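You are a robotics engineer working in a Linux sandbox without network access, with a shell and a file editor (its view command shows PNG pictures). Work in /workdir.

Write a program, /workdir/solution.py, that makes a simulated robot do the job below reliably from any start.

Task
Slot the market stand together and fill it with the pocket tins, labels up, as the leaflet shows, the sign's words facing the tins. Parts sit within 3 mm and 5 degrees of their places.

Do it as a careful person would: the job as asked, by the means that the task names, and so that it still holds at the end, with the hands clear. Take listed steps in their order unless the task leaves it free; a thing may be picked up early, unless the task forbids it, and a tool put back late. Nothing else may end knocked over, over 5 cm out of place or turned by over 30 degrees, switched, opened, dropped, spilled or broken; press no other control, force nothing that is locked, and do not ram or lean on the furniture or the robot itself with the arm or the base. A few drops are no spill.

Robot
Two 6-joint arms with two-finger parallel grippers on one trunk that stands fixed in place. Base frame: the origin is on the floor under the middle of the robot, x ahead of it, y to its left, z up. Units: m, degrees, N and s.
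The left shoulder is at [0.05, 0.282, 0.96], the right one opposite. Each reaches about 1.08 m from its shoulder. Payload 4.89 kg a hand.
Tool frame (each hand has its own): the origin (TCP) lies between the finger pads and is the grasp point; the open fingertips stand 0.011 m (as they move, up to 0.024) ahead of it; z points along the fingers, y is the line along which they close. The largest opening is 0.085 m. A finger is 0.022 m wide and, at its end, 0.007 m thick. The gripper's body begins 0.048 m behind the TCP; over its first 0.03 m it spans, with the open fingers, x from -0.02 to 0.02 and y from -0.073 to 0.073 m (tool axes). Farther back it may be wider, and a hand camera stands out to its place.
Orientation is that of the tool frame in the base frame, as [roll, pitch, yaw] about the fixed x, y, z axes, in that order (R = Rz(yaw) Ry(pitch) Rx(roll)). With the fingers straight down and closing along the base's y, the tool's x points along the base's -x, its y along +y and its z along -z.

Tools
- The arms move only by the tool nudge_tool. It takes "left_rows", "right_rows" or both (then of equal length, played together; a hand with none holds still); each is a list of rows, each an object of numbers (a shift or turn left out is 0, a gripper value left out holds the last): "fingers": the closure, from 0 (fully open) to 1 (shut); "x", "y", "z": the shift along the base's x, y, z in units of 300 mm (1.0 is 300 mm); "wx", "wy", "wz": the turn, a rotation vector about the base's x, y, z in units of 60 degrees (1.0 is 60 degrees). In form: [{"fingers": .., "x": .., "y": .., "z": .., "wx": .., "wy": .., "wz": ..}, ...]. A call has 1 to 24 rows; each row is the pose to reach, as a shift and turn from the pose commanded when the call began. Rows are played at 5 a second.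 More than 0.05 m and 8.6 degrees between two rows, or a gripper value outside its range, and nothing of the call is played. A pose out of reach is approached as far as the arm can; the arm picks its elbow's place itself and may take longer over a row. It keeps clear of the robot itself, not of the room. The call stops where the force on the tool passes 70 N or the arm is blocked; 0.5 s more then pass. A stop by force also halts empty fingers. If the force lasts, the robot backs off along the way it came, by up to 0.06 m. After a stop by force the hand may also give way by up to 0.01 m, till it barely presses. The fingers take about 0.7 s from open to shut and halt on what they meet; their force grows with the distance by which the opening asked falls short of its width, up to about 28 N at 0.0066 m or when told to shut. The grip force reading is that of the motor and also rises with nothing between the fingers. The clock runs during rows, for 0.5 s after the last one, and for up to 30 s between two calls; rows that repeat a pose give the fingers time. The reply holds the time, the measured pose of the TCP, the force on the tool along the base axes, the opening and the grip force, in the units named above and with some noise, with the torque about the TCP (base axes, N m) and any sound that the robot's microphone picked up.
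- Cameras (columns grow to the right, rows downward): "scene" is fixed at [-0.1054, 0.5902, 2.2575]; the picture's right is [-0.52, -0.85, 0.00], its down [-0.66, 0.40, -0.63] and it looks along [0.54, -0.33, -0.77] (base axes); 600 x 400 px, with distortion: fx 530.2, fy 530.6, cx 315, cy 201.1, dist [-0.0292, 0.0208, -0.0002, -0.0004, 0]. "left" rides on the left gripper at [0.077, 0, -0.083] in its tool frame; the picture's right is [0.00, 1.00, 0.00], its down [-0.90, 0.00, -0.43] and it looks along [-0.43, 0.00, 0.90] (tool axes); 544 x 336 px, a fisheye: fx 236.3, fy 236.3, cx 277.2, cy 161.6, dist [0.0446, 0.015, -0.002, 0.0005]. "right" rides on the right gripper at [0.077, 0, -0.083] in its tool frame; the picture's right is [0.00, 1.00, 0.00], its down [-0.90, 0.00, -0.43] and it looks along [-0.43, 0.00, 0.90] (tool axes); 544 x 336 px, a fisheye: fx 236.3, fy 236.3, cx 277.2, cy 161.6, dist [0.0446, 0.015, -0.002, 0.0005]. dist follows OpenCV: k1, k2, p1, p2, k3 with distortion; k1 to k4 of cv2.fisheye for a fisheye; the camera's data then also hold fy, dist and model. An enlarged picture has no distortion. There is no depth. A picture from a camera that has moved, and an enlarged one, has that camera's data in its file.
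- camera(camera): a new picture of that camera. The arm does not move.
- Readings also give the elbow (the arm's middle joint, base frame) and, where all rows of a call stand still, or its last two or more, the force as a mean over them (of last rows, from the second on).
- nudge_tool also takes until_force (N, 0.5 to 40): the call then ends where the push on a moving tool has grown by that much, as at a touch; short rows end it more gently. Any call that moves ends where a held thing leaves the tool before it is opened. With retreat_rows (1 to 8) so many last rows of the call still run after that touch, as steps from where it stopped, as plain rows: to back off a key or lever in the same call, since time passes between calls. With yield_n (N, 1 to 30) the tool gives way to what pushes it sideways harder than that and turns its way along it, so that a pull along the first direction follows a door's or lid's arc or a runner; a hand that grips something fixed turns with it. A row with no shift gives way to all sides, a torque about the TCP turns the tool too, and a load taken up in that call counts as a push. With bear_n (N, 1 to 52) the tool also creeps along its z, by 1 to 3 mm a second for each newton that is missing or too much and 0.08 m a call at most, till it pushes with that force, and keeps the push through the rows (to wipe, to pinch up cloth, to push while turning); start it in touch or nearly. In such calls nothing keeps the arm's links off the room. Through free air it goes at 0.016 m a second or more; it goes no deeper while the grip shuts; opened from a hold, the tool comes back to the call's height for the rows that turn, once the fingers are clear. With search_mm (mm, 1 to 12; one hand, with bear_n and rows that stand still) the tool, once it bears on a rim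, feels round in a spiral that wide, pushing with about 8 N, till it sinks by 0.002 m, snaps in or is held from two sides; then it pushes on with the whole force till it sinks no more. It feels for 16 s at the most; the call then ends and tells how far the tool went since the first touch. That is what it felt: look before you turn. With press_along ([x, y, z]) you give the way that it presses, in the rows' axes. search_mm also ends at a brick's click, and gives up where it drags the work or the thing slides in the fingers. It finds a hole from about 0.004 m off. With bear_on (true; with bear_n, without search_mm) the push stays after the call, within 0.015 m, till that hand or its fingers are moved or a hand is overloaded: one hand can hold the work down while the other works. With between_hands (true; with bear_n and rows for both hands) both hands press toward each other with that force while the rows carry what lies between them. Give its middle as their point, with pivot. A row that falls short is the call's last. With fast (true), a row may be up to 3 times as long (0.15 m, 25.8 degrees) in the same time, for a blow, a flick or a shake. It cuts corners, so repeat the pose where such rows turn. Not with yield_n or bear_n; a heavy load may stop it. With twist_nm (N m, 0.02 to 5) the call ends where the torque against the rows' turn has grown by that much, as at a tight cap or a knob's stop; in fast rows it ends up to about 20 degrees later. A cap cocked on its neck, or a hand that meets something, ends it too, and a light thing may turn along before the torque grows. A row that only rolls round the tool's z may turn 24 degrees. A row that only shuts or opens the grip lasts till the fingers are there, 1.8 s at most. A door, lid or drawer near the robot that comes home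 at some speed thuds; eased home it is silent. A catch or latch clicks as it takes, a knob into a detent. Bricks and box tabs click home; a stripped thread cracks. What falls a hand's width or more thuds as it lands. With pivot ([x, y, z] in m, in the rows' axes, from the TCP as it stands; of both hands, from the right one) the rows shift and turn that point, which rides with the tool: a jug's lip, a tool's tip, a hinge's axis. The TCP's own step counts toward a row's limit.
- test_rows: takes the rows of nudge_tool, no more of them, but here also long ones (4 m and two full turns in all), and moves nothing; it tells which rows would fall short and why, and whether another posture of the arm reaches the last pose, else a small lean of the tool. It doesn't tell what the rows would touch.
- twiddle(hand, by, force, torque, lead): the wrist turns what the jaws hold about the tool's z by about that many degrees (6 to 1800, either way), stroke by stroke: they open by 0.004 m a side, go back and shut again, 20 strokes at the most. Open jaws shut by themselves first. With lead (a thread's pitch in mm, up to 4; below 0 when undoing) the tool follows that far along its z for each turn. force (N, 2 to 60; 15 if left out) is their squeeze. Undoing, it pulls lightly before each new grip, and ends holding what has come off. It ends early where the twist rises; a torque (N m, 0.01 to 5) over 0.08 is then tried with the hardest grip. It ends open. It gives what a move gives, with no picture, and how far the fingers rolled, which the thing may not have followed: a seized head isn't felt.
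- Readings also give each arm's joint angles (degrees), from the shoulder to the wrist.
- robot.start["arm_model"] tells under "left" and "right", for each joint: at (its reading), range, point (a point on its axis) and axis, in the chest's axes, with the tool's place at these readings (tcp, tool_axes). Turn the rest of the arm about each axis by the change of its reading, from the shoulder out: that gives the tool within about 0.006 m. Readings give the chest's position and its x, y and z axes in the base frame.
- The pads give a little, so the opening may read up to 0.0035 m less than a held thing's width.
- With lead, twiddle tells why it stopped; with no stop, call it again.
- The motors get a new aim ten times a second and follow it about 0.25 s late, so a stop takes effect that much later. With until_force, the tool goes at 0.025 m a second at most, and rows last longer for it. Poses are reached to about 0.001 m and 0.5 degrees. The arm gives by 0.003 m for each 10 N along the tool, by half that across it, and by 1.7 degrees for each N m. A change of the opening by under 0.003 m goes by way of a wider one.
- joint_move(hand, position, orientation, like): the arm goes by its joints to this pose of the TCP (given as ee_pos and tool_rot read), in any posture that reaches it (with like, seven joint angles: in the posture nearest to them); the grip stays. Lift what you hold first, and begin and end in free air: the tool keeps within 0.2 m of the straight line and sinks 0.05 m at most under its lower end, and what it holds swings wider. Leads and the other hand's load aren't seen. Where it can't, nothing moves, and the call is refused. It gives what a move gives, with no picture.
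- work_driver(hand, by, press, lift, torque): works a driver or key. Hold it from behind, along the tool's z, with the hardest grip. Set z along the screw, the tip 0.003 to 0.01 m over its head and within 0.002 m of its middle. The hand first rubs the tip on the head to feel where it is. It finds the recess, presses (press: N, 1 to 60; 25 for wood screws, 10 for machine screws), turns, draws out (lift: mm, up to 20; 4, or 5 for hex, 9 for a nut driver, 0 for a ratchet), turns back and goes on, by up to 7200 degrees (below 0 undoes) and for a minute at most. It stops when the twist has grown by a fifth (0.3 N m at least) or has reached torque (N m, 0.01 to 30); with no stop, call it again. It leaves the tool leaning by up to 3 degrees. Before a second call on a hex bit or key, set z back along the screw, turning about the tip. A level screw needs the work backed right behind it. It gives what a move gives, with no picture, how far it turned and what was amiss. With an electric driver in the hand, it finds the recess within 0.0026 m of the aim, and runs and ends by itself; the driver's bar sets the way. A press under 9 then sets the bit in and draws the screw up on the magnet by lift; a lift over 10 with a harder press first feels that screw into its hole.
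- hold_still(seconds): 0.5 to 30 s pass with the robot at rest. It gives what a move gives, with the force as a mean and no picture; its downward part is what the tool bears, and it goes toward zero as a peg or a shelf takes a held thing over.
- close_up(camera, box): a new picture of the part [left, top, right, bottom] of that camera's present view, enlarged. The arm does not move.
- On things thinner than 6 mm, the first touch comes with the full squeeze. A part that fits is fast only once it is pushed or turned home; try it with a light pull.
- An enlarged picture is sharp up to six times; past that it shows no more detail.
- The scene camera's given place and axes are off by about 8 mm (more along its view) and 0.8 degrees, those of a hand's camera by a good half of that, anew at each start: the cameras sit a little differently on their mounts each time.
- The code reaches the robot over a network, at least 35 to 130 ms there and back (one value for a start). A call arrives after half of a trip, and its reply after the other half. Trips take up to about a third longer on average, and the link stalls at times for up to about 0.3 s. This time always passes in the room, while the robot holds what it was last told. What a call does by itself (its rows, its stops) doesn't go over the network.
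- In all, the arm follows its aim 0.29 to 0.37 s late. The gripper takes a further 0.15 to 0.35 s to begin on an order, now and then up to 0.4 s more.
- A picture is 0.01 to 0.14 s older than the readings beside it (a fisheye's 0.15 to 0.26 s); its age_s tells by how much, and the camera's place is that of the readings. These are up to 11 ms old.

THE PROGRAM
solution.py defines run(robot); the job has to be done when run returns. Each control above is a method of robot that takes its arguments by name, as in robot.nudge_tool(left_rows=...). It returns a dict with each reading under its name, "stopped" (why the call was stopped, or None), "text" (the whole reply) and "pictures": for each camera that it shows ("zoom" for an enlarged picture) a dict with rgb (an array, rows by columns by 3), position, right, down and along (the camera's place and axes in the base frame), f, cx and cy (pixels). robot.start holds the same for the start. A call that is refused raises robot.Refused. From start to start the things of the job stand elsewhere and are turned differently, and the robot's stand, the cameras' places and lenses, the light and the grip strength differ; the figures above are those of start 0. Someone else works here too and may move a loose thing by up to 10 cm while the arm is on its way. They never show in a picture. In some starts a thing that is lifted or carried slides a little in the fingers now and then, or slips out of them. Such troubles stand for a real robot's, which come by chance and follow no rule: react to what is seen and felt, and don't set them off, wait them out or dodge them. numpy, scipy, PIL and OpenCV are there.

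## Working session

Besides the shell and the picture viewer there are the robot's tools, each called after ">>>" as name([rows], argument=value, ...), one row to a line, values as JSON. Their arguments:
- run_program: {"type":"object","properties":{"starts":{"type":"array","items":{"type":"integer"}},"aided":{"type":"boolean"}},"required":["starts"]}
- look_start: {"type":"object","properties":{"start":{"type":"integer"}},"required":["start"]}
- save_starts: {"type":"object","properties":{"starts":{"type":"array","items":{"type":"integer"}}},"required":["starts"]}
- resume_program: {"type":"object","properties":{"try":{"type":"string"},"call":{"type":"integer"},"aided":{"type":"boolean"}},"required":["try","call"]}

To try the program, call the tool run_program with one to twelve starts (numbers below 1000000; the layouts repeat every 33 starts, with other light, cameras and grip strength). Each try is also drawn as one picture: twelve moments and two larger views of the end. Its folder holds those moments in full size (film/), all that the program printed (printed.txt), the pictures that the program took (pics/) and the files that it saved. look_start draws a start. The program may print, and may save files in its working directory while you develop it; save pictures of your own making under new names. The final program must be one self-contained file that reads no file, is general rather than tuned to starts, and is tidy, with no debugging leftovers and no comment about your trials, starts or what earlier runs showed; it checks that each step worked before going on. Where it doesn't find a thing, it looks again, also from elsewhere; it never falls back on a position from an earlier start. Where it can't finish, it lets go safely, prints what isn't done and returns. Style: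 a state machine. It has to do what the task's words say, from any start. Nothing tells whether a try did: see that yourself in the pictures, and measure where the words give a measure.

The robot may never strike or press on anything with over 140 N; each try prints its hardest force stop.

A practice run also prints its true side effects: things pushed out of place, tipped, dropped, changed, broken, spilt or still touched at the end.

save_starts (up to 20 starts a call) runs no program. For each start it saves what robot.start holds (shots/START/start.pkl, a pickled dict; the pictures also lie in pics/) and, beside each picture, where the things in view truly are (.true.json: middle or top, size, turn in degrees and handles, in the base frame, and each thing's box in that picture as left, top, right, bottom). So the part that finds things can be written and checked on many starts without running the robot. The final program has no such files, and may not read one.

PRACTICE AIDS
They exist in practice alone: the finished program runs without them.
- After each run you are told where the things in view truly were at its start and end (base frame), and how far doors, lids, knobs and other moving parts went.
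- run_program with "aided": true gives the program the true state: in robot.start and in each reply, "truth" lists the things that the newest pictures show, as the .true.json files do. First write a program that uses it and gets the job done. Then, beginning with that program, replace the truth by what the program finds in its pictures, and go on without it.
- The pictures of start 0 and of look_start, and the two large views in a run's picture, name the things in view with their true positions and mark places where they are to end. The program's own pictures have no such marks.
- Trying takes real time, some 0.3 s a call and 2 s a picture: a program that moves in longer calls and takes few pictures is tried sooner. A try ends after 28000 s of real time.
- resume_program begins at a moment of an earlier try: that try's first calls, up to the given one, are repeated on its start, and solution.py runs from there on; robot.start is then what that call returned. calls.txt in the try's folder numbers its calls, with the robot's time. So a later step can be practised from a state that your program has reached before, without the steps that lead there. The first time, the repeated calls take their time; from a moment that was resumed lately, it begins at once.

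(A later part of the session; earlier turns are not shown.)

```bash
cd /workdir && cat hook.py resume.py verbose.py rs.py sm.py lg.sh py.sh ed.py && cat t_plan.py off.py bev.py && ls runs
```

```text
# ======== development hooks
import pickle, time, sys, os, base64, zlib
np.set_printoptions(precision=1, suppress=True, linewidth=220)
LOG = []; VERBOSE = 0; CALLS = []; SNAPS = []
def ps(T): return '%s %s' % ((T[:3, 3] * 1e3).round(1), Rotation.from_matrix(T[:3, :3]).as_euler('xyz', degrees=True).round(1))
def log(*a, level=1):
    t = next((c[2]['time_s'] for c in CALLS[::-1] if 'time_s' in c[2]), 0)
    line = '%d %.0fs ' % (len(CALLS) - 1, t) + ' '.join(str(x) for x in a)
    LOG.append((level, line))
    if level <= VERBOSE: print(line)
def slim(r):
    r = dict(r)
    if 'pictures' in r: r['pictures'] = {k: {a: b for a, b in p.items() if a != 'rgb'} for k, p in r['pictures'].items()}
    return r
class Recorder:
    def __init__(s, robot): s.r = robot; s.start = robot.start; s.Refused = robot.Refused; CALLS.append(('start', {}, slim(robot.start)))
    def __getattr__(s, name):
        def call(**k):
            r = getattr(s.r, name)(**k); CALLS.append((name, k, slim(r)))
            if r.get('stopped'): log('stopped:', r['stopped'], level=2)
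            if 'heard' in r.get('text', ''): log('SOUND', [l for l in r['text'].split('\n') if 'heard' in l], level=1)
            return r
        return call
def snapshot(job):
    r = job.robot; job.robot = None
    for a in job.arms: a.robot = None
    class P(pickle.Pickler):
        def persistent_id(s, o):
            if isinstance(o, Shape): return ('shape', o.name)
            if isinstance(o, State): return ('state', o.name)
            if isinstance(o, type) and o.__name__ in globals() and globals()[o.__name__] is o and o.__module__ == Job.__module__: return ('class', o.__name__)
        def reducer_override(s, o):
            if isinstance(o, View): return (int, ())
            return NotImplemented
    import io; f = io.BytesIO(); P(f, 2).dump(job)
    job.robot = r
    for a in job.arms: a.robot = r
    return f.getvalue()
def restore(data, robot):
    class U(pickle.Unpickler):
        def persistent_load(s, i):
            if i[0] == 'shape': return next(v for v in globals().values() if isinstance(v, Shape) and v.name == i[1])
            return State[i[1]] if i[0] == 'state' else globals()[i[1]]
    import io; job = U(io.BytesIO(data)).load(); job.robot = robot
    for a in job.arms: a.robot = robot; a.__dict__.setdefault('pad_offset', None)  # DEFAULTS
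    for t in job.desk.things + [job.thing] * bool(job.thing): t.__dict__.setdefault('failed', [])
    return job
RESUME = None
def experiment(job): pass
def run(robot):
    robot = Recorder(robot); t0 = time.process_time()
    try:
        job = restore(zlib.decompress(base64.b64decode(RESUME)), robot) if RESUME else Job(robot)
        globals()['JOB'] = job
        while job.state is not State.DONE:
            try: SNAPS.append((len(CALLS) - 1, job.state.name, snapshot(job)))
            except Exception as e: log('no snapshot', repr(e), level=0)
            log('==', job.state.name, level=1)
            job.step()
        SNAPS.append((len(CALLS) - 1, job.state.name, snapshot(job)))
        experiment(job)
    finally:
        log('cpu %.0f s' % (time.process_time() - t0), level=0)
        if getattr(robot.r, 'offline', 0) is not True:
            pickle.dump(dict(calls=CALLS, snaps=SNAPS, resume=RESUME), open('record.pkl', 'wb'))
            open('log.txt', 'w').write('\n'.join('%d|%s' % l for l in LOG) + '\n')
RESUME=b'eJzVvAdUHFfSNkxSwkq2sqyAMiggclBqFEc5jBIKCBEGDYjUPYMyshIgkIQSCkhIKEtIAhRJkhhv1SZ7vdFre73rzbveYG9ebw5f3eo7Mw0DNu/7n/Of88I5Q0933VtVz1O37r3V3ezzie/k5eWVkplks6le8b50vDAnWfUuVH1WBO1XffNVv0CW0HKSc+xqp6XxfvQlScuyqZ0T1C6BVr3NTC1L7VqodhNt/PPVlwKtUjI7KcuidufDTEuaXe0R30V0ZklKTc/eovbMV3sF8hmbPSc315Kq9tab2S077OrL8XHUtz09y5JomxIQER0ZHOsvOkm0WBJzc+jUhpDgiIiQiIkBIcHh4TExEwNCg0NiYyMSdCl7Tk5mopZjJ7nQ6NjgWCEWMjFgkvgSI2XScrQUC3cUIi+HBEfKa1mWpOwAp8CkkOCYcBYJoy5CgkPDnD0IRZqaJ4V0a/TOnCJbtPTcxO3pqXbrFHE6JjLccF4qCAkO009m5KRn2wOSsrdkWoSHk2KkzcFhsuPQUDJlYkBseHAUfZIldDna5ZAlMzlnuzQlKpKRiY0KE8iER8XEJvhr6VusLQEMjw1nj8JJUCIY7ZRrC0KS5mOnjAEhBiiWe4tyXm6NogCIjeM/Ea5eDDDSVSPUIaFOIQ8gjeddQIbKs55IhutIRruQDBXoEZJ0JiZWoEpCYS6QjFBG626Fx0ZE62BGScQDWI0tICkzM2d7QFKAPU/LDkhKzsmzB9itlgCB4DhbwK6AnDQBYpQMwRj6m+CfYrXY7AHERLo9PSdbqtJ9DglhvmOjnFJJO9iLDaGGSA1JmChDN7T1CefZhAT1lfjOXs5hpPYxxeU3p4mf+JfkmJTRoPZNUPsFmpQPJh/cvXDUFJPyTs2HoX+7csKk/OHcaPvK0j9Z4ns4WzjjQu2foA4INMWl7XmLfr5q8pI/ptfTdpbTzwVLvL+zDfOjDkxQBwW65VwHyo/0A0t8L2cDd+SogxPUVwNNjl8f3xj4CRw3KWW7fmyq6bvb5GhuWPFRwbAGS3xPlxpnIKlDEtSh1OiGlHWrkq0NqtyBpQ4zKU/fjSlct/CTVpd1S4ablDfK2bX4l52XjYGmBiSoIwJNrwc4gQgN5x+3+rgNj/UzcWuZhzRT3JpC/eD14bqwATUOQnVkgjqKXHlw/T3/6bk3TMr7G9bOuBe1y6R88gvf2vpf9bbEdxdZ1TC21dEJ6hjB5tB8x/zX3jI53nnufT07+BGxeT6x81/K5umQtRzm6tgEdZyBTuVtabzzjIWDxjDu1cAENYgscwoqH7+lN3X81OlKb1cLA6HjE9QJBm4cNTqPJsf75TJuerkVuRidmKBOIp8uS2F3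GBxyMupWZqA0mCgFETrY+rpuzGST0ig5fcV1vQWpIQlqqCBVlyJSH3uQ+kXJ5dpMHYC4NTZd5vUAnWYjdjqrYQlqOIHwMOlnf7X8+wj5Pgvf+O1X/kms/iC9eha+aYkPlmHQ8SSjRiSokURhqmsg7pPjStDdMuGoUQlqdKBpn9MJx/ion3w0ZPYkk/Jb57DydzUS+UeNSVBjifEpRMLvW49g54ElQZ1qGOEegnR9WpsZQApaLPFd6U9uegp5STqn56sz8nhRkJxks6hKSnZeVu7O4MSUHM0SnJWXaU9P0rSknf6JmiUlJ9tm1/JS7P5qnC7mn52qX1VnLvIqUGelULNUS4rN35ItDvzV2fHeomd1DifJzCR7enaoOrdQnWdWTUXqfLO6IHCR9yLfAnWh7DDVvjOX2i2K9yH5tBh1cfHhInWJWV0auMiX+5qmLlu6dOnC/9IPfyzysqvLk4uts+PH0lVoGAYFeG8FNECNsm4A1ONJL7yMFxT3BaxR1BVWssFsVlfa1VXJvP7Ko+WRpq5uz3tbSlJmkuavrrEuJU2CtuVwLPOlCeF4UVHXit7izeq6QnW9Wd3AYFLoW9SNVl1eZI8gvIpPoLrnACxX1ATRYpNZTSxUN5vVJH39lp69VU02tOiBZ+ZnYhNcgEZFTREtUs2qpVBNM6tbuIU1KTtVtcoWIv6g1gZNWIzPsAlLFTVdtMkwq1sL1UyzmsUU5KSl2Sx2NVu2ElMOVMGDWYnwZCzuB4eaIxrlmlW1UNXMqk0uLbNtqj1fzQvUY8cZ4NuscVYmfruV2NxhVndKNndZl7oYeYx3bfC0HxlVqeAleAqH9uAJOluswBks62YdmYmPFHW3ULvHrObb1b06IzyU1decKvYJFfvN6gGp4qCuYhhJJoWtDhkPVeGKHuH4QMGmvRnw3A6n48mjQ6LrArNaaFeLktmf1Jzt2ephZ8/FoucSs3pE9nxU73mU6Oognp5gGYTX8L6Cz6EKH+KpJclxyvrUqVi5DI4J9o+J7kvN6nG7ekK3PCkzhxbfJ539nxL9nzarZbL/M3r/o0nS0I/RZINasv+sUHDOrJ63q+XJPAbS1AumuKxiPaeKgZKyQ71oilNXckrUz+xUKyhNhbvPpO1UL7lbMQzpNrt62WlmpTDzilm9Ksz0K1Cv6WZGCg4PwWU8BnfxOJ6BW4axBKUGWDaT4QaM1OvC7htm9aZdvaUDk0U5IVO9zTuStHSb1bLTot7RIdsiVk9VJuWtBU2bIpX8vPhuMu4Sbem7LOpdp5X3hJX3zWq1sNKnQK2x6qkiPUatFanigVl9SKnC6pkkHnGSEDNUgI8eKMu99b/qY2HpE7P61K7WJfOGKyk9S6136mwQOhvNahMjs8ivUH2mY/NEhIjD8FsLDji6B6/D+V7DJ8HzLhv7ho+FW3B12viNcBwP4NNArFDcEtNaNiZg4fYMArtAw8t0fLTfKHiKJZSyziiuruC5V4sffEA6L0C58xcfKl6f+kPDQ30uHH5hVpvtqsNJTV62XX3d6fLnhMtgVtHl8ud1l+tFONTjnZUDoC48BBzTl8PxTd30SIUSqFiCVYqIZ3DYsbEXVkE91MJjBa4M2rYdX7CXeBpvBlM41cG9aQpcp5bnFSzPobj3mjME7+G1qIUUSaX4bG1o+uh1ShyexHPzZKdeeCEAL3bmARmCdXCOMsppKKKs4vhsr78gvP6iWf2SXf2yTrMIwDecPr8pfP6KWX3L5fNXdZ8bBT4pWDYJimLIRwdl18OwHx5hOZ4VftPnGagPF5wJG8eDY8jm6CHk9VR4iPvg4Up2OywydLJ/KBwmnO7CibWL8lLt4FhOYNyifi5CWSJ11GzCJh84Atfm0Jdabzg/fxU0ij77w6EcOLUbz5HfcBgbvLF6dRA86YjXXxNef92sfsOuflOmP4ttq/otp9tvC7e/bVbfcbn9ru72DRJdjBdH98QrenQex4vY2A3Ow8Vtrhgj+8/s6oFNmcKwE24BcBibOqUpjZygwL6HJfNp1mnHeDJ6FN4jbc9zkvBOB6L5PeHhd8zq+3b1u8n6miopMz1ZS7JbUtXv0Uynp4jkUPUDkSK+b1Z/4FxN7FF/6JEofpRs1Zct3uqPRc8/Mas/LVR/ZlZ/zn3nJqUmyln0Q8NsjYcGT8Sj8Dx/LqXsX4h2vzSrvypUf21WP8pLtnpZuxaqH4v6zW/y1d+K+o21u2Ga+521Z776+5a1mj8YajV/jJ9pqNVExYQGR7VVq4mWtZpoWWkI/1/VakLFZb3s006tJlQvIETyZjosso1ajbHIwJvx/0GpJuT/U6kmtq1STaizVhOrlxciotuo1cRE6VWTsPAYFo8JC41oo1Sjo0b9ROgGRUW6ixqtQNQBim6vWBMWqhe7dK0x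n1qs0esW4e3UasJj2yrWhJMFbVdrwoRpEbECOO47OlQUaULDI0RsxETrpZxQdxXKCSZhGBMWJWs1MaECzLBwF5j/s2JNjIzBqP8fizV/MhZr/myKK1jM20mPYs0nCepfxPY+IusL78YUmpR3qsXm8S3a3p99dv5LPznQVrHmrwnq3/5HxZq/J6j/CHRtjk3K+86Dt52b+7aKNf9MUP9F29rXncWKKtnK8Q1dX5vFmn8nqP9pa2vvNLLtYs1/P7VYo3l5GzaYbddrNG+SSdB86PN/X7Upbw0fR6Pmy137cdeO2j2/OWnVHhCIaV+f+cdX3qNd/jtfv/vVy4c8azdaJ27YmRsqH9XNvfrm6wdNjq8VTfDpvqDJpPx6/i9vD/3wYlsVHK0LN+2quyN5NcVNdPqVesujFqFD1Y3b+esqXYT/SLZzfOisYbRVzdFe4sbddUffFMQRew5nL45vCkpXfNxmTUfrwW176oqd9Ltgd1x2ViLaquxovQTByo3Y+N7JS95us7ij9RYicTP26THQdn1He5mNeIWNiPNzUj7/rVYDJW7Fx7K4s/kDebD6bVnlGfeWR4VMj4I+3Hdf3cHv7Dn09IMvKibH+7t2ZI60+puUP31u1RsFv8+xxE92tut4ktL6cd/9dbtlpYdINo6zlmlLG8AtBnKLfS6UP6vwow3iZoNFswTtVd2XT6kAaUNYxHWljSKQNrSliIdsqzqQNozk87Xh9JlnVeTaUAugr7Q81EbQX7M2UnTJe1htlLjAq8RAr1ZVl3S8rNIquRRv4AVa6xrrLtpo0WxuoTaG+xtLn3ZtHH0mW1cbl1KleGbIMjwVRttiLVA2CeIm4+mzUJvAxxPFlY2GQsY0uIWPaGtwsx+WK9ok2TCYhSdzwxA+DhVXkg0NJ2IJntoDD7nUooXJhuEsHMENI/k4SlxxFlxEIC7pg8enTaJ9TamiRctmMSway82m8PFUcSXb6ODxEUOxAm6Oxf2KNk22m86yM7idwsdx4oo9X5spcG9RedFmiUuSpNmSpDncaK6bpHkukkQhBh0jyNC6PFqSX1PgeadX+ipYiGVEURHcXoslYXiI9o6aSZozn3tbwBQtFBS5V6vaIoP2xVL7EpZf6ta+zKV9ODWcNFvf2k1pu0ijLZdqV3A3Zla7ktU6CzbaKoPW1VLrGhZf69Ya79I6UgTmzYm6XtqdOC0Yr+ApL7zs0w1KRHytk4rXc08bWPFGl79cytESDJo3Sc2JLL/ZrTnJpXmM8M+gw+iowSLyOlkqT+HOUlm5hceDR4FHS+NM27LGo23hky3LPJqVT7au9GjpBi8ypBdbWXGm9MKvQMtyefG/Lvxo2dKrHO48l71SXZByEUjT6LuxDqTZxAlXKUiz89TzJZ6SN+VZnfUfLU8avo373i4N9ynQdogLD9sr8Wg7pU27uN1utmkPI+0s82j5suu9LPKaExPaEWv7XKiI+kculEHtPCjEBqwGR/r0aVi7JpM2to6Zg5ZPHQBHKRsQFvXLoXEY1OM9ijcsiU0dSmntOAVABdzHJ1gDNVhNKRFPQmXUtqB0eKAMnI6laVhP/ZaCwwSP4cLm2XCV2zQErgyAylnzlc35tPt/jA+9RamJgugI3oA6ODUb7372PlnbLzE4wA4eZAwOMQbOuo9WIDEoZJEiIwaHXRjUUX97e8G+9QvWTiPjTr0G+2LxtB7SS/DIMKjEB1AsyhZ4mNKcs+KrTIVz9KVYloGgHJ7PwIaZ0DxZCcKil/3jsETUgPDoa/PBkZ+gTEiCg3gJC/rFK5PxzlzCVO80H86uoI5P8KiOgxdmODsCSjtUAtKKJQQl7N8RhuAoQ+AsA2nHJASlLHLcCMEJFwSPRX8XZsbn4xO4NpUcPQYHhywhTi9xQah6aTo83U04CAyO9oDSLXAsF54ocdiIj7bjLQagNzZHwiFyN5WErit4zk/bqioxcL5HrxRlIQF7CY5ArSVklB0cydgMD8Zskj1e3A6Nu6FcKFMi4Anu2zotqkPFIO2k9P8UO3ea/S9j/531IO2M9P8si5wz+n/e5f8l0d81Sg914/E5ezMfi5YNW7ky0RWH2VBDkV6G1WlkpfOqCFpjK6fw5q34JNnPB+58SlEILsRjWXdo3NSRopBWLj29wG5cZE8r2NPvWX9u/dAwicMJvLvb0gnOb1S0S7LVZW5VyZPxFT6+Sp95yRbCyYtT6hyLbat2jQWu0+eKoP3aDW+xhLrJs7XYZuZm0kLTqt0Sfeq5bZU1naaT29zqjmxVxa3ucishY7Mm5Vq0e/Q9gz9usfR9Ic2KaQ1g0aoNubxGElbLdj4wEvbQRVitgOUkHKfk4aw2x+FNfAQVeDGKYrY5IAWqp63BG8umQ83emRRoTXvGKWEGkRmtmuNtOAvH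oa57jxR4ETYrd9wOLIpQ8Eruiu59qBt4sWjQWGju0yNluosUKyW/CngQDfehYPpnU/hIkvGYHXvCFD7leUSgm5KTmZOnaXV0YikDl5uZRBuSevE9TxexC7htWoO3WF03CmCsXhk6+k0S/WeM/nNxLcOFOeNsS9+Srb1g4WYhnGHE3CExf51N+5wRc3Bh/lAEV2HeJlqW1uEdkfL20Xi/jEXdJ1M2XIXPRuKxzoGLFbibbIISnyAa8I458GwpFo8jAXDEwU3KgBdpTSsaj5u+Dm4vgPOblfErcN8sPE8TTZECd7AKntlWDzaBQyXpwi1JfZLAMW/7DLyPTTpRZVPxOhQuzKV00oEUgRL1z7NrX2DUvyhQz2CoMyTALiS/JJH8MiP5Risk9Yi2ZKZpb7L0VzygfEtC+VXW9zUjlF93QfmUugnalooVeBeub1TiBm6iTFqrzyPXsYr8K10HNzMVOKT6QmUc1lHO7InPQ5YTCnxbZsN8yjhXiIdLG5WRZrwZiJVRuZRjz5s6bYA73VcqWJ6dhdcWT6eTeAueU6hfwkNwNhMcCXByGE+2DOZ+PAqnaVV0GM5AVQfy0DcknN9k977FcL7dCk6ZHZZzAH+bcXpHovouo/oex2533jxkpaemZloCdFC/40oT/KFj/L4rV9hyc+zad8VSylFS2bzty0+mLKJV1YPkJd/6Q9W/irTvORlKteRSovqA11xSkM8nW2iPrH2fx88P5PjR7fuhtO9HbN+PpX36Tbs0e4AtPdWi/aSFcXJQ0fmfcg8/40hg45Q997uGjv3VTpPS2F9UYRaaHEf1M0Xaz0V73TJ5LkO350MGTprzC2nOL9mcX+nmcOrMaJ1Jf+3Su5T7XeTFHQZluDMJ5w3tI9GmygkRrZ9pl/wxN8hLTpLsfaQboY+E30gjfstG/K7lSMjQvf69R/z/Qcb/HzlA/mSM/z+3SCUDssaE086Bo/ABXE+mpcAZvLUaHF1e6jIMK9NUCucafLQZ6vMpRvcp4+aOWjIRLq9WKFZLsiiP8FBQ+u3B2rh5cFNEf+VObAzyHUe7XrE49adUUpipKn0p1i/CvfVQmavAkwjKWfupNY+1q+Y+nSg13YejHUkln8jY/wu79leO/b+1iv0MEUF5yRmMrDfnFZ3Sv0s0/8Fo/lNGmCic6GUcDqV/tWRYx/jfbUSWwzOy/tNeZP1XXBCR1CbLXj66Xd4+wi4fn7ZY9vVpzbKfj85yJx8BRWcfA8tdfFpMGCXwEB/TJqBZR7yk78gUeLR6rELTwJmheG1B9EpwmNeKxfCsRGIZHkIZpUUHMVIwFhy2aUFbZVMLHsUbPSLxPjWAY9iwEurTaXvRIFabO/rYMqJWKittu6CwO1ZT+rs4As94y6X5kGW9s7ER7nWM5a4+Osvd2DV/H8HySz6tWP5HS5YtBmQzxMzhumKYWbpLpHsw0j1bIa3nul4eSPeWSL/M5rxiRLqPC+lmsn0VnKIlTQncwDMbwBFBi9XbtKZuYATGU9Dfx8cZ0ESbW6incfWQNi+NeA/uKlgET/E6LeKb9KlFiD3HcpqJr1I/nbEED0/CB9iwhlrWBva0UdNDnej4CFxbNHxvl7XgWB48JYc2CJsVH9rN1dL6s5GVTp3Uicb3CThAO4XPhr2vhL0f+9mfYR/g03pikYNpoIRyEEM52Medru05uXIuedWnjblkiI97LN32n557/T1/MYU09BZzyN0ibaiPaxDJiYMHUYaYLYwcCw51jn1acDxMGjacDQtok+MRHhyPlByPYt9HGzke4+JY7NGW4T544g93oZzyJB4fjVUD5eigHeSBsViRMSxMyYI7AbvE0xkgnt94ktV3mC5Dowmf9sG6ZL116XoU67frKZPBEbiH9qJnXh4copjw4jo8B7fW0tnBYRQZl+DpqDBwrMen/cS41EfxAbg6cMHE+VDWAWLHSmLHsXOBTGxQe8SOl/hNYPwm+rjXCTRzi/qyzu2ktrgNdnPreDSp5xq/gWWC26tW7UHA5yuKtMkd5Ha4T9vjN0TaFsq2hbXklp+/sKdna+E+QjbCg+NIyXEUwxBt5DjGx7gu7ITVI6FhG9ThPSUVHuPpHp288IqCdVZLv5l4eDk4psPVlNXDvEE8KnN+KE2eTTTdObASHDvh3KLgBG4K9fHh4SpU71Bo+qujAXwQz9DQrVHg1FBs2ICF+DBHoTBoxEKo6DrPBo4VtJM9h2fxvB5Q9+bgbRu8wGoo7wDLsZLlKezeVGZ5motlHpopSZmW7NS8zCRtukC4Be8zJLYKYxsnee9lbBVA6AaEajNbUq/DPctAvXw4WFC/Tb8HVqTNdlMvz8m5cY64IIJNnxsz2DKOgtB2omCutHQeW2pqNcJ1c+Z7sL9Asr+Q4VlkZH9xixHe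A2rgcMYuphCf9YLaSTx4K8W6vXAg3h/abamCJ4bh0TErsDAPHMmT4OgSLxEgk3PharzecAlNrsdo5MPBWeCYS9n+EK3+aS6AaiK8BE7iabg4E/fHgSMdjnUf2bnHMtoIZGARJRE5Td+BZ3BsS74J7neA+yWS+6Xs3DLmfrmbe1EWTcnJStMsO7UVHsybJZ4rGc9Vkvke7jbMe7i2ui3e1xjSeVu8r22Pd1FbznjXtSbKWOHifV47vK+Tdq5nOze0yftGD94TJO+bGJpEI++bW4z6hBUzJ+vkwYUhlIzPckWJaM+BgiVYHPjSSqXrBLhugbr+mhi1A4mig8w77Iuw4+Gdetv7RGGNeORuwCJKDtc2Qhmcil0IxOiFMXh84ezc2WKZTJnjMlynHflqBY4vRVF5k8+y0dZ+LGX3R1DQIeaTJPPJ7F4KM5/qYj7Dk22LRDGNUdzSDtuhmrUtttM/Y5RntMf21nbZXt8O25nSziy2M7tNtnM82M6VbKsMh2Zk2+Zi+5EXP6O8f+Wo15gzcye88ire1dmeGDoLa2dCAU3QKdt7r8GyV4FYfQEPaEQXYrEQUrCM1m5P8EAEN+89mtZ5FenTYb8y77UQ2E/5g36VrlAUPUIJSgdHiM9KeGafB/vA0ZtanMJr8JjJjn4VbyTT3PEAnnaAarukOo9928ZUb3cPcnE7LzNpG6Vqi6bt8OB9p8RzF+O5W/Le09BIEr+nLeLzP4P4ve0R/5q4MMid3ne4iM9qh/h90tD9bOiBNok/6EH8IUl8AYNTaCS+yEW8eO6SZuACKy3Kz+IdcbekrB8NvUdwltbMJ2hgFqzCu6vGYM16Bc8NpoV8GZ6z2cHRDw4tXxInZJTB0EBj9B5UcvstS7rR1viphfZNo/DoMiL+yPyNlP3LxT2ZLfgsCxyJC2gTQFN5bT5ljXLSVE369PU5LedO0J9ZaR0a6ocl/8XsYgnzf+TThvpRieQxRrK0naEeph1vi/ETbsadRrRg/GR7jJ9qd6jvb4fx09LOMrbzTJuMn/Vg/Jxk/DzDUW5k/IKLcXF3DYvXZ9LwrdchL4J7eBEfRIsN7Axo6ENrslqs7LUFHFZo3gpne4eIVd3MrW4hNZIC4SqFSbNo3wSX+qyY1RVOKqspRZ+OfpnipoYip8nVk0EGHFPgRG/aFp7hxmspcTyZGIG3OrSguyj5rmAHLzHfl918ey7hKiWOVxjHq+0u4cK1a20xfv0zpvIb7TF+s90lXJmL8ZabtFvS0tts6Z02Ga/yYPyuZPweA3LfyHi1i3HxCD1chaa9cHUIzeC1yojBcNQLbkBRmGKf3weaE2jfTHme5ltx0/zyIjgsdmn0hcaulNuQS6tucadakPYK7Ns8Dy7Squ2Uspv25RX4cER8tLLN1ZfS2y0hblyPn5YG4oWZWqVf34xXaOVf1SG6ayTdtezdA6b74afR/UiC+JhBfNIu3WHa07borvuMAV7fHt0N7dJ9u50B3igtbWJLn7VJ93MPul9IupsZEIeR7tdddDcJ9Crx9hyskou3ugV4mSv5PJ1jYSA+GjAHDw0R2R1vpM1KhWYxo9cSwS/wmS6n4OX+Ynumd5GSBo8zKEZOhii0NSuC01Eb4H6kQvuwZjgxM9LmxeWvA6F4nQLoYSg4tvSECi6kigyTnw7V5tk0Q3RkTv+cJB3YR2TSP+8m3XMa/4KE8osM5Zfam8bDtC+3xfkbn8H5m+1x/pV2p/Gmdjh/Sxr6VTb0a21y/nUPzr8hOf8m4/EtI+dvuzh/JsA7lZaJh7cy4iPx4lRK70XDohUasaVQijfz1sBhBYu3ReDJJJpyT4vKWQKcgMLVXrHi1kseFhD7+ixM+b46Yw0xfyhF6QRHsawTnJyCh8GxjJZq+ym4mlfzSxbn8ABeonm9Ao+liCKdN60HSi3cRVYYHszAxglQ3JH65rcl6e+wk+8y6e+1QfrSvOQMURTOEPV//em6tPQd+tN13/ERtLzP/Ov3E1bmZKanat9lYL8nwf+Awf++j/NWcHKOeDjwBz5uwH8oAf8R2/JjCbgP/foWaT9xQV5KjSdAUX/aqZRivbiXuBOrxoZ2bVm4n0KL4sPbaJRUwl2jhGK4UGL8cldpqxujIqW9XrSfShR/xpb/nFH80Mf5gFdyUspW7RcGR38pHf0Vi//aGFkftZw8jDdYjXdPjXdG8VkXSgznsJY2Ajdb3oZteZPVcAs1E+p70GL/chStQRzum7Xu27DGe6zQEAjVqbQNbCRfPzukPpZg/Ia9+y2D8TsGQ1TFxD233xuw+IPE4o8s/Scf1yNnf3YhIR4525S6DF7k7oBn5PtBfA6107DcFwtoDYUFqxMzoULc/9U+kar/wp39lVX/zcWDNX2LVfu7Qfc/pO5/svi/3Lr/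7dItXmRcvZzQ3b8ai6FKwf1JncLgSX8sUTaL535G0Bg/FkGq/yNV/5f78hIvtGje9KnnIX0o+PjqQ8HXVwwFP1+Rh4wDoJOvbk9nX9FHF1/dHm99AHQVF5ceJpsWiMiowEMB8ECzivdaDV8U8ZaSfCJP7PnnUi55TOuLMtouTOPXMeFcNu3pXQGudfPVDfdnpS+x4d2F4RnGkO0hTevJUr18DSHb2/f/fMi+LDF4hb3rwxj0ZQyModpPYtCfpQb4usJloAsBfhb1GGX5w6n4eDIldsdiuDkML2l4Eg8q1j5DscoE58lrhzZI6hzMvb3KOoewTmOIDpU6h7HUcLfOAJfOkaRzdCKxfATOTcN9im1TBBbNicJLYoPx7LU1M4N4bIyQ+kZyT6NY3+hWATpGBuhYDtBxHgEaKK0J4j7G+7bI0BNcFh0VKLgemhR7GH88B9dzp/vDbePjlKIKgXc5pQ4RWdot5X4Fz3VZ+ZQ+DLqUNjrRJkrfJ7Hdwez7ZI8YD5HehbJUmDHGw12+3aX+ts/FU73WYZUItLqxpLtybmcR4im0Bmuw4KWeQ5U5MTSjH4EGPcCPx8wdPotEFGKpBo8PXMttY8AxZ6Y33Fuj2Jb2SZg9CM+AY7Bf98jhWD+BnCqOhIoM6441dLifQogiW5blLkPRvDl4cta2DkR2hPQ8kn2KYs+jPSI7Rnoey1JT3FE21eV3kOjwNm0fH6kaMfqUBvQVOImHaSV6pTeeUkam0jq0KJkSdAkF2zSpdjp3OIPVKh7BHSfVzmSpWW61s1sMqHioh+P4BI+mUQLOJ1xvbx21Fc8rRPRDSjQN0BhgJ51zpM653Ns81mlqFeDzZYAv4ABf6ArwDBHLLYJhkbRtMfe2xBgMS13WiXvanfEa3B47iRnF4tgu0+H6QBEMeKJbT7jTDQ8Sl5FDuk5ZS3MUhcJ+WuvV0Orv7EDx5vBBArIWj47VY+kmFE+Yig2pqeDYjjfxwl5sHMSloFJshiqon+U7RdmGTYPHL4xMVeCS9xS7XDbS0rB6DJ7KhfNqB2JimQRqObu2goEye8TESgnAKpZa7SZnjct9MTn2HgLVUJs/gThyzOoH5ynNBdLkuBFKoSbGH55wOKyVGuO5r3Wscb1HOGyQGjeyVIJb4yaXxhHChbqF2/Pwgg1uKdE0nk7ilVU5eFoJHTTWHAAVNlKXKNVt5o6SWF1yq0hIkZGQypFg+ZRISJNmbeHerMZISHcZxnXcfXAD67dkMJk9w4nvBhqyzTQLOfCo9+YBUBgyEhxBlOlu08LxCJyheFDMC6Catn4kpbwyjKL5croeSQdeCxm1Ima+uLW+yTsLnvcXL5z0wyPr4UWnVUFKKJ7G+lV4Dk+YFDwNtydZnXdji/Eq3AzHwiW2DoRChkRqK/uWyUhleYRCtkQgh6Vy3cSoLv/FP5QYCS8W0nq4lB/XxeK4zdicQNlYmdFjxczJ0MSRoEmFNu7KzgrzPCJhm1S4naV2uBXubKEwEx9G7k5ZB/eVWPEivri9kSqmvXJaTRyYl7xWZIVdUuFu7moPK8xvFQt7ZSy8xrGwzx0LYg/SIhb2S8MOcG8HjbFwqEUs4Nm5WBLNe/papRstdGqI4mOjxdsERd1SX92CDQsVWq3UDyfyLmRFiBF8KiAerwRtVl6x0zLnKs1nPLIrN41ejC/WpotdHjyH24mbfMVbF9fhHp7MjMaCheDIx0dLkpM2pCtwjQKiOg6fykiARizsTBm5EY50IBYKJFKF7FsRI3XYIxaKJQIlLHXETc1Rl//jqMPVWLGNAv3MHBELQyesnYQ38J54vhsub6O9ajOUzRUbVO2YVFrK3R1npSc84uGkVHqKpU67lZa1yEXkat2CESv5nzKYRsI1WlaJUUMp9BDWrMBCqF6saGekxrPc1znWeL5VQJTLgLjAAXHRYx1UIe25xH1c9m2xUK/0dS7UZwtk76+Qb5aIlfriaCieuZly+z4Fygb6rek5SWSHyE3QtKC7Dx5pZ4l+RZp8ldVdY5OveyxfbkijbrLULWNs3v6/Hpt3JAJV7NtdRuCeR2zelwhUs1SNO0xqW4RJJu2JLkHt9H5IIC/uk9MTG+G0KND5rRvbPYY2JmcpMB9IjQ+5r0es8bFHYD6RGp+yVJ1bY32L0bB7Czn84FUsJd43hMznl2Seo/hvG/spFi5B8YAkUdbRGqTSRu6uiZU+axWbz2VsvuDYbP6UZOWQxr3OvX3OGBDgMk88Ow+38SCcHCtv90/B48vxylo8skKUGW+qw4e8tEDEQM3S3IVQs1Yw6YjGfVhBEuDopi2A587Hjhq9NtFa5fiEMQqcxSs9UuEQuXpOyQlaboVr3RaAQ1kG+2OhyjSGXC8YEbHR+bj9Lay14gm85w3FHYgGlDB9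nh37AsP0RY9o+JJ0/8ss9YabmzdbTCILaSA0jJ46XSQquN57ztClFAzn6fj2sD5bZs/iLPUVqfAt7uqrrPBrHsHwdanwGyz1TbfCb7UIBrxBK4NTYzvR0u8xrZUa8PZkaMYCpKjzgtpILKchdnOBor0tlX6bu3uHlb7bKhjek8HwHQ6G993BcLn1Kua70rjvcW8fGIPh+/+ng+EHEqYfsmM/Yph+7BEMP5Hu/5Slfubm5ucu50WZaTDe3b0X7/YVmWFBDziIV2ZNwQpw7BUu9ppNGyDao2kfSpW/4M5+ySp/5REOv5YqP2Kpj90qf9Mi/tbh/kG9p2GhmBJOxs3aGGvGQ+LBHLy5dUZvmjFFXvitVPg77ur3rPAPeihY5Ns4SSkWm/ZHX1GJ/ROHgXj0mJ9M5fsjfBeUq+YZ4qmqDHGjJkPcnMsQD19kiNuyGeKhmwxxTz5DVPRdZf4/yxj7hGPsL77tlPnDtb/6tlHm/5vvp9/J+7tvO2X+f/i2U+Zf6vk49T+lif9iE/+tm5jxwruFPfrrLv8x2KP/d4Q+wh75z0CLtP+67bmiv0rQ5nOB0gjx1hQXw2152jbLTkuq5uXn5XU4T38b1GZPsls0bzqTIT743OyZZvM6zcePn6T2E+8ykELxT5E1P/pm/Y3+RLHAWr+nIe5ZcPVS/F8CrZOfO746++nx1cVPBEVXP8OI7ubXYl9SYcLKGf35xUwHnoKrtGu/gmfgxHJ4Ng+qNnXBU1PxhEKLpCo4uxHvwLkscGx9afTCvS8HQXPrf+N1f/umpbPwlom2MMed75aBw90POMb7W/HFUHg6n0QuGVTvnb8wwmc3XOnAoPb30wP+Jfatu58I+B5+zrejcrT0LenZWk8DGL0kGL25wctGMF5xgSG261jZB84P28Pvpy7FhsURr2YIm/HanLgYvBUMhYoKRybDRby0XlRQ00za2onphM6c4ZQYn6L+Yitc24svxuLj4buUdd1eon3f5TXiJo3dC0qnESolYtBSujzYbwM+EXfyHfAA6sKWr9cRPJpKBFzDu5M7doumj8SiL7vWj7Hoz1iI5yhtliR7Ir82N8AAx0AJxyBuM9gIx6suOMpFbNxbHI935BOGRqYrPU1reV0xNv10LwzedFhQGyLdHsouDGO3h7PbPN7EaxLiRZYAOpWSmJicl55J3xMT/cVL7f7aCDodZNZG+snHTTOTbPZEm8WSrY3yE2/CiMcQrTmZ4j+Ja6PFkOXAykq32SiNjvETCWisn3xcMTUnL9lOQ3scnw50juTMnJytNi3IT6QBPmFNyrTbtPF+el4I/n8giL/c'
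VERBOSE=1
# rs.py run STATE [nth] : write resume.py for the nth entry into that state, and print the call number
import sys,pickle,glob,zlib,base64
d=sorted(glob.glob('/workdir/runs/%s*'%sys.argv[1]))[-1]; R=pickle.load(open(d+'/record.pkl','rb'))
S=[s for s in R['snaps'] if s[1]==sys.argv[2]]; s=S[int(sys.argv[3]) if len(sys.argv)>3 else 0]
open('/workdir/resume.py','w').write('RESUME=%r\n'%base64.b64encode(zlib.compress(s[2])))
print(d,'calls of entries',[x[0] for x in S],'->',s[0], 'resumed run' if R['resume'] else '')
# sm.py RUNPREFIX : one-line summaries and anything unusual in the logs
import sys,glob,re
for d in sorted(glob.glob('/workdir/runs/%s*'%sys.argv[1])):
    try: L=[l[2:] for l in open(d+'/log.txt').read().split('\n') if l[:1] in '01' and l]
    except Exception as e: print(d,'no log'); continue
    st=[l.split('== ')[1] for l in L if ' == ' in l]
    pecks=[]; 
    for l in L:
        if ' carry ' in l: pecks.append(0)
        if ' peck ' in l: pecks[-1]+=1
    print(d.split('/')[-1],'pecks',''.join(str(p) if p<10 else '(%d)'%p for p in pecks),{k:st.count(k) for k in('SEARCH','RECOVER','CHOOSE','ALIGN','REVIEW') if st.count(k)!={'CHOOSE':16,'ALIGN':15,'REVIEW':1}.get(k,0)},L[-1])
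    for l in L:
        odd=any(k in l for k in('HALTED','SOUND','review','cost inf'))
        m=re.search(r'in hand \[([^\]]*)\] \[([^\]]*)\]',l)
        if m and (max(abs(float(x)) for x in m[1].split())>2.5 or max(abs(float(x)) for x in m[2].split())>2.5): odd=True
        m=re.search(r'(inspect|approach) .*\] \[[^\]]*\]\W+(?:np.float64\()?([0-9.]+)',l)
        if m and m[1]=='inspect' and float(m[2])<.6: odd=True
        if 'inspect None' in l or 'inspect False' in l or (' grasp ' in l and 'None' not in l): odd=True
        if odd: print('    ',re.sub(r' +',' ',l.replace('np.float64','').replace('np.int64',''))[:170])
#!/bin/bash
# lg.sh run [grep pattern] : the level 0/1 log of a run
d=$(ls -d /workdir/runs/$1* | tail -1); grep -h '^[01]|' $d/log.txt | cut -c3- | grep -v ' == ' | grep -E "${2:-.}" | sed -e 's/  */ /g' -e 's/\[ /[/g' -e "s/np.float64//g" -e "s/np.int64//g"
#!/bin/bash
cd /workdir; PYTHONPATH=/workdir:$PYTHONPATH python3 "$@"
def sub(path, old, new, count=1):
    path='/workdir/src/'+{'a':'a_geometry','b':'b_vision','c':'c_arm','d':'d_world','e':'e_plan','f':'f_job'}[path]+'.py'
    s=open(path).read(); assert old in s, (path, old[:60]); open(path,'w').write(s.replace(old,new,count))
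def between(path, a, b, new):
    path='/workdir/src/'+{'a':'a_geometry','b':'b_vision','c':'c_arm','d':'d_world','e':'e_plan','f':'f_job'}[path]+'.py'
    s=open(path).read(); i=s.index(a); j=s.index(b,i); open(path,'w').write(s[:i]+new+s[j:])
from t_dry import *
def world(n):
    f,job=setup(n); D=job.desk; P=job.arms[0].desk; B=inverse(P)
    for t in truth(n):
        nm=t['name']; c=np.array(t['centre'])
        if 'side' in nm: T=B@shift(c[0],c[1],.749)@turn('z',t['yaw']+90); T=placed(turn('z',(heading_of(T)+90)%180-90),T[:3,3]); D.add(Thing(SIDE,T))
        elif 'shelf' in nm: D.add(Thing(SHELF,B@shift(c[0],c[1],.757)@turn('z',t['yaw'])))
        elif 'sign' in nm: T=B@shift(c[0],c[1],.749)@turn('z',t['yaw']); T=placed(turn('z',(heading_of(T)+90)%180-90),T[:3,3]); D.add(Thing(SIGN,T))
        elif nm.endswith('tin'): D.add(Thing(TIN,B@shift(c[0],c[1],c[2]-.0095),nm.split()[0]))
    D.surveyed=True
    for a in job.arms:
        a.calibrated=np.linalg.norm(a.desk[:2,3]-a.base[:2])<1.03; job.park(a)
    return f,job
if __name__=='__main__':
  brief=sys.argv[1]=='-b'
  for n in map(int,sys.argv[1+brief:]):
    f,job=world(n); D=job.desk; print('start',n,len(D.things),end=' ' if brief else '\n')
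    for place in D.places:
        t=time.time()
        if job.choose() is not State.INSPECT:
            print('  ',place.name,'NONE',len(D.loose(place.shape,place.colour)),end=' ' if brief else '\n'); place.thing=Thing(place.shape,place.home()); continue
        arm,thing,grip=job.arm,job.thing,job.grip; tool=thing.pose@grip; job.park(job.other(arm))
        c0=best_pick(arm,thing,grip,job.obstacles(arm,thing))[0]
        c,seat=best_put(arm,place,grip,job.obstacles(arm,thing)); put=seat@grip
        r=arm.route(shift(z=LIFT)@tool,shift(z=place.depth+HOVER)@put,loaded_hand(thing.shape,grip),job.obstacles(arm,thing)+[LOW_THINGS])
        line='  %-17s %-5s %.1f+%.1f from %s off %s head %.0f->%.0f tilt %.0f lean %.0f spare %.3f %.3f route %s %.1fs'%(place.name,arm.name,c0,c,(thing.pose[:2,3]*1e3).round(),(grip[:3,3]*1e3).round(),wrap(heading_of(tool)),heading_of(put),np.degrees(np.arcsin(-tool[2,0])),tilt_of(seat),arm.posture(tool)[0],arm.posture(put)[0],r and len(r),time.time()-t)
        if not brief: print(line)
        elif not r or c0>7 or (c>7 and place.shape is not SIGN): print('\n'+line,end='')
        thing.pose=placed(turn('z',heading_of(seat)),place.home()[:3,3]); place.fill(thing)
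    print()
from dev import *
import dev,glob,re
from PIL import Image
class Run:
    def __init__(s,name):
        s.dir=sorted(glob.glob('/workdir/runs/%s*'%name))[-1]; d=pickle.load(open(s.dir+'/record.pkl','rb')); s.calls,s.snaps=d['calls'],d['snaps']
        files=sorted(glob.glob(s.dir+'/pics/*_zoom.png')); zs=[i for i,c in enumerate(s.calls) if c[0]=='close_up']
        s.files=dict(zip(zs,files[-len(zs):] if zs else []))
    def job(s,call=1e9): return restore([x for x in s.snaps if x[0]<=call][-1][2],None)
    def view(s,i):
        name=s.calls[i][1]['camera']; arm=[a for a in s.job().arms if a.name==name][0]
        pic=dict(s.calls[i][2]['pictures']['zoom']); pic['rgb']=np.array(Image.open(s.files[i]).convert('RGB'))
        w=next(c[2][name+'_grip_width'] for c in s.calls[:i][::-1] if name+'_grip_width' in c[2])
        return View(pic,inverse(arm.desk)@camera_pose(pic)@inverse(arm.mount),arm.eye,min(max(w,0),.085))
def overlay(view,items,solids=(),sc=1):
    im=cv2.resize(view.rgb,None,fx=sc,fy=sc,interpolation=cv2.INTER_CUBIC) if sc!=1 else view.rgb.copy()
    for shape,pose in items:
        index,found,_,st,scale=view.match(shape,pose,0.8*MM,solids); px=view.project(carry(pose,shape.points[index]))[0]
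        ok=(st>0)&(np.linalg.norm(px-found,axis=1)<np.maximum(1.2,.6*MM*scale))
        for p,o in zip(px,ok): cv2.circle(im,tuple((((p+.5)*sc-.5)*16).astype(int)),18,(0,80,255) if o else (255,0,0),-1,cv2.LINE_AA,4)
    return im[::-1,::-1]
def crop(view,im,point,half,sc=1):
    c=view.project(np.array([point]))[0][0]; c=((view.size-1-c)+.5)*sc
    return cv2.getRectSubPix(np.ascontiguousarray(im),(2*half,2*half),tuple(map(float,c)))
def sheet(ims,cols,name='pics/m.png',sc=1):
    ims=[cv2.resize(np.ascontiguousarray(i),None,fx=sc,fy=sc,interpolation=cv2.INTER_AREA) for i in ims]
    while len(ims)%cols: ims.append(ims[0]*0)
    cv2.imwrite(name,np.vstack([np.hstack(ims[i:i+cols]) for i in range(0,len(ims),cols)])[...,::-1])
import pickle,json,numpy as np,cv2,sys
from kin import *
def projfull(c,X):
    R=np.column_stack([c['right'],c['down'],c['along']]); q=(X-c['position'])@R
    x,y=q[...,0]/q[...,2],q[...,1]/q[...,2]; r=np.hypot(x,y)+1e-9; k=c['dist']
    if c['model']=='fisheye':
        t=np.arctan2(np.hypot(q[...,0],q[...,1]),q[...,2]); s=t*(1+k[0]*t**2+k[1]*t**4+k[2]*t**6+k[3]*t**8)/r*np.sign(q[...,2])
    else: s=1+k[0]*r**2+k[1]*r**4
    return np.stack([c['cx']+c['f']*x*s,c['cy']+c['fy']*y*s],-1)
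def truth(s):
    T={}
    for c in ['scene','left','right']:
        for t in json.load(open(f'shots/{s}/pics/000_{c}.true.json'))['things']: T[(t['name'],tuple(t['centre']))]=t
    return list(T.values())
def bev(s,cam,z,res=0.003,xr=(-.9,.7),yr=(-1,.9)):
    d=pickle.load(open(f'shots/{s}/start.pkl','rb')); P=[t for t in truth(s) if t['name']=='stand plinth'][0]; R=Rz(P['yaw']+90)
    xs=np.arange(xr[1],xr[0],-res); ys=np.arange(yr[1],yr[0],-res)
    X=np.array([*P['centre'][:2],z])+xs[:,None,None]*R[:,0]+ys[None,:,None]*R[:,1]
    m=projfull(d['pictures'][cam],X).astype(np.float32); im=cv2.remap(d['pictures'][cam]['rgb'],m[...,0],m[...,1],cv2.INTER_LINEAR)
    for g in np.arange(-1,1,.1):
        i=int((xr[1]-g)/res); j=int((yr[1]-g)/res)
        if 0<=i<im.shape[0]: im[i,::5]=(0,0,255); cv2.putText(im,'%.1f'%g,(1,i),0,.35,(255,0,0))
        if 0<=j<im.shape[1]: im[::5,j]=(0,0,255); cv2.putText(im,'%.1f'%g,(j-8,10),0,.3,(255,0,0))
    return im
if __name__=='__main__':
    cv2.imwrite('pics/m.png',np.vstack([np.hstack([bev(0,'scene',.74),bev(0,'scene',0)]),np.hstack([bev(2,'scene',.74),bev(2,'scene',0.0)])])[...,::-1])
002_start1
004_start3
005_start3
006_start0
007_start0
008_start0
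008_start14
008_start5
008_start8
009_start0
010_start0
011_start0
012_start0
013_start0
013_start14
014_start0
014_start14
014_start5
014_start8
015_start0
015_start10
015_start14
015_start22
015_start28
015_start3
016_start14
016_start22
016_start3
016_start34
016_start38
016_start41
```

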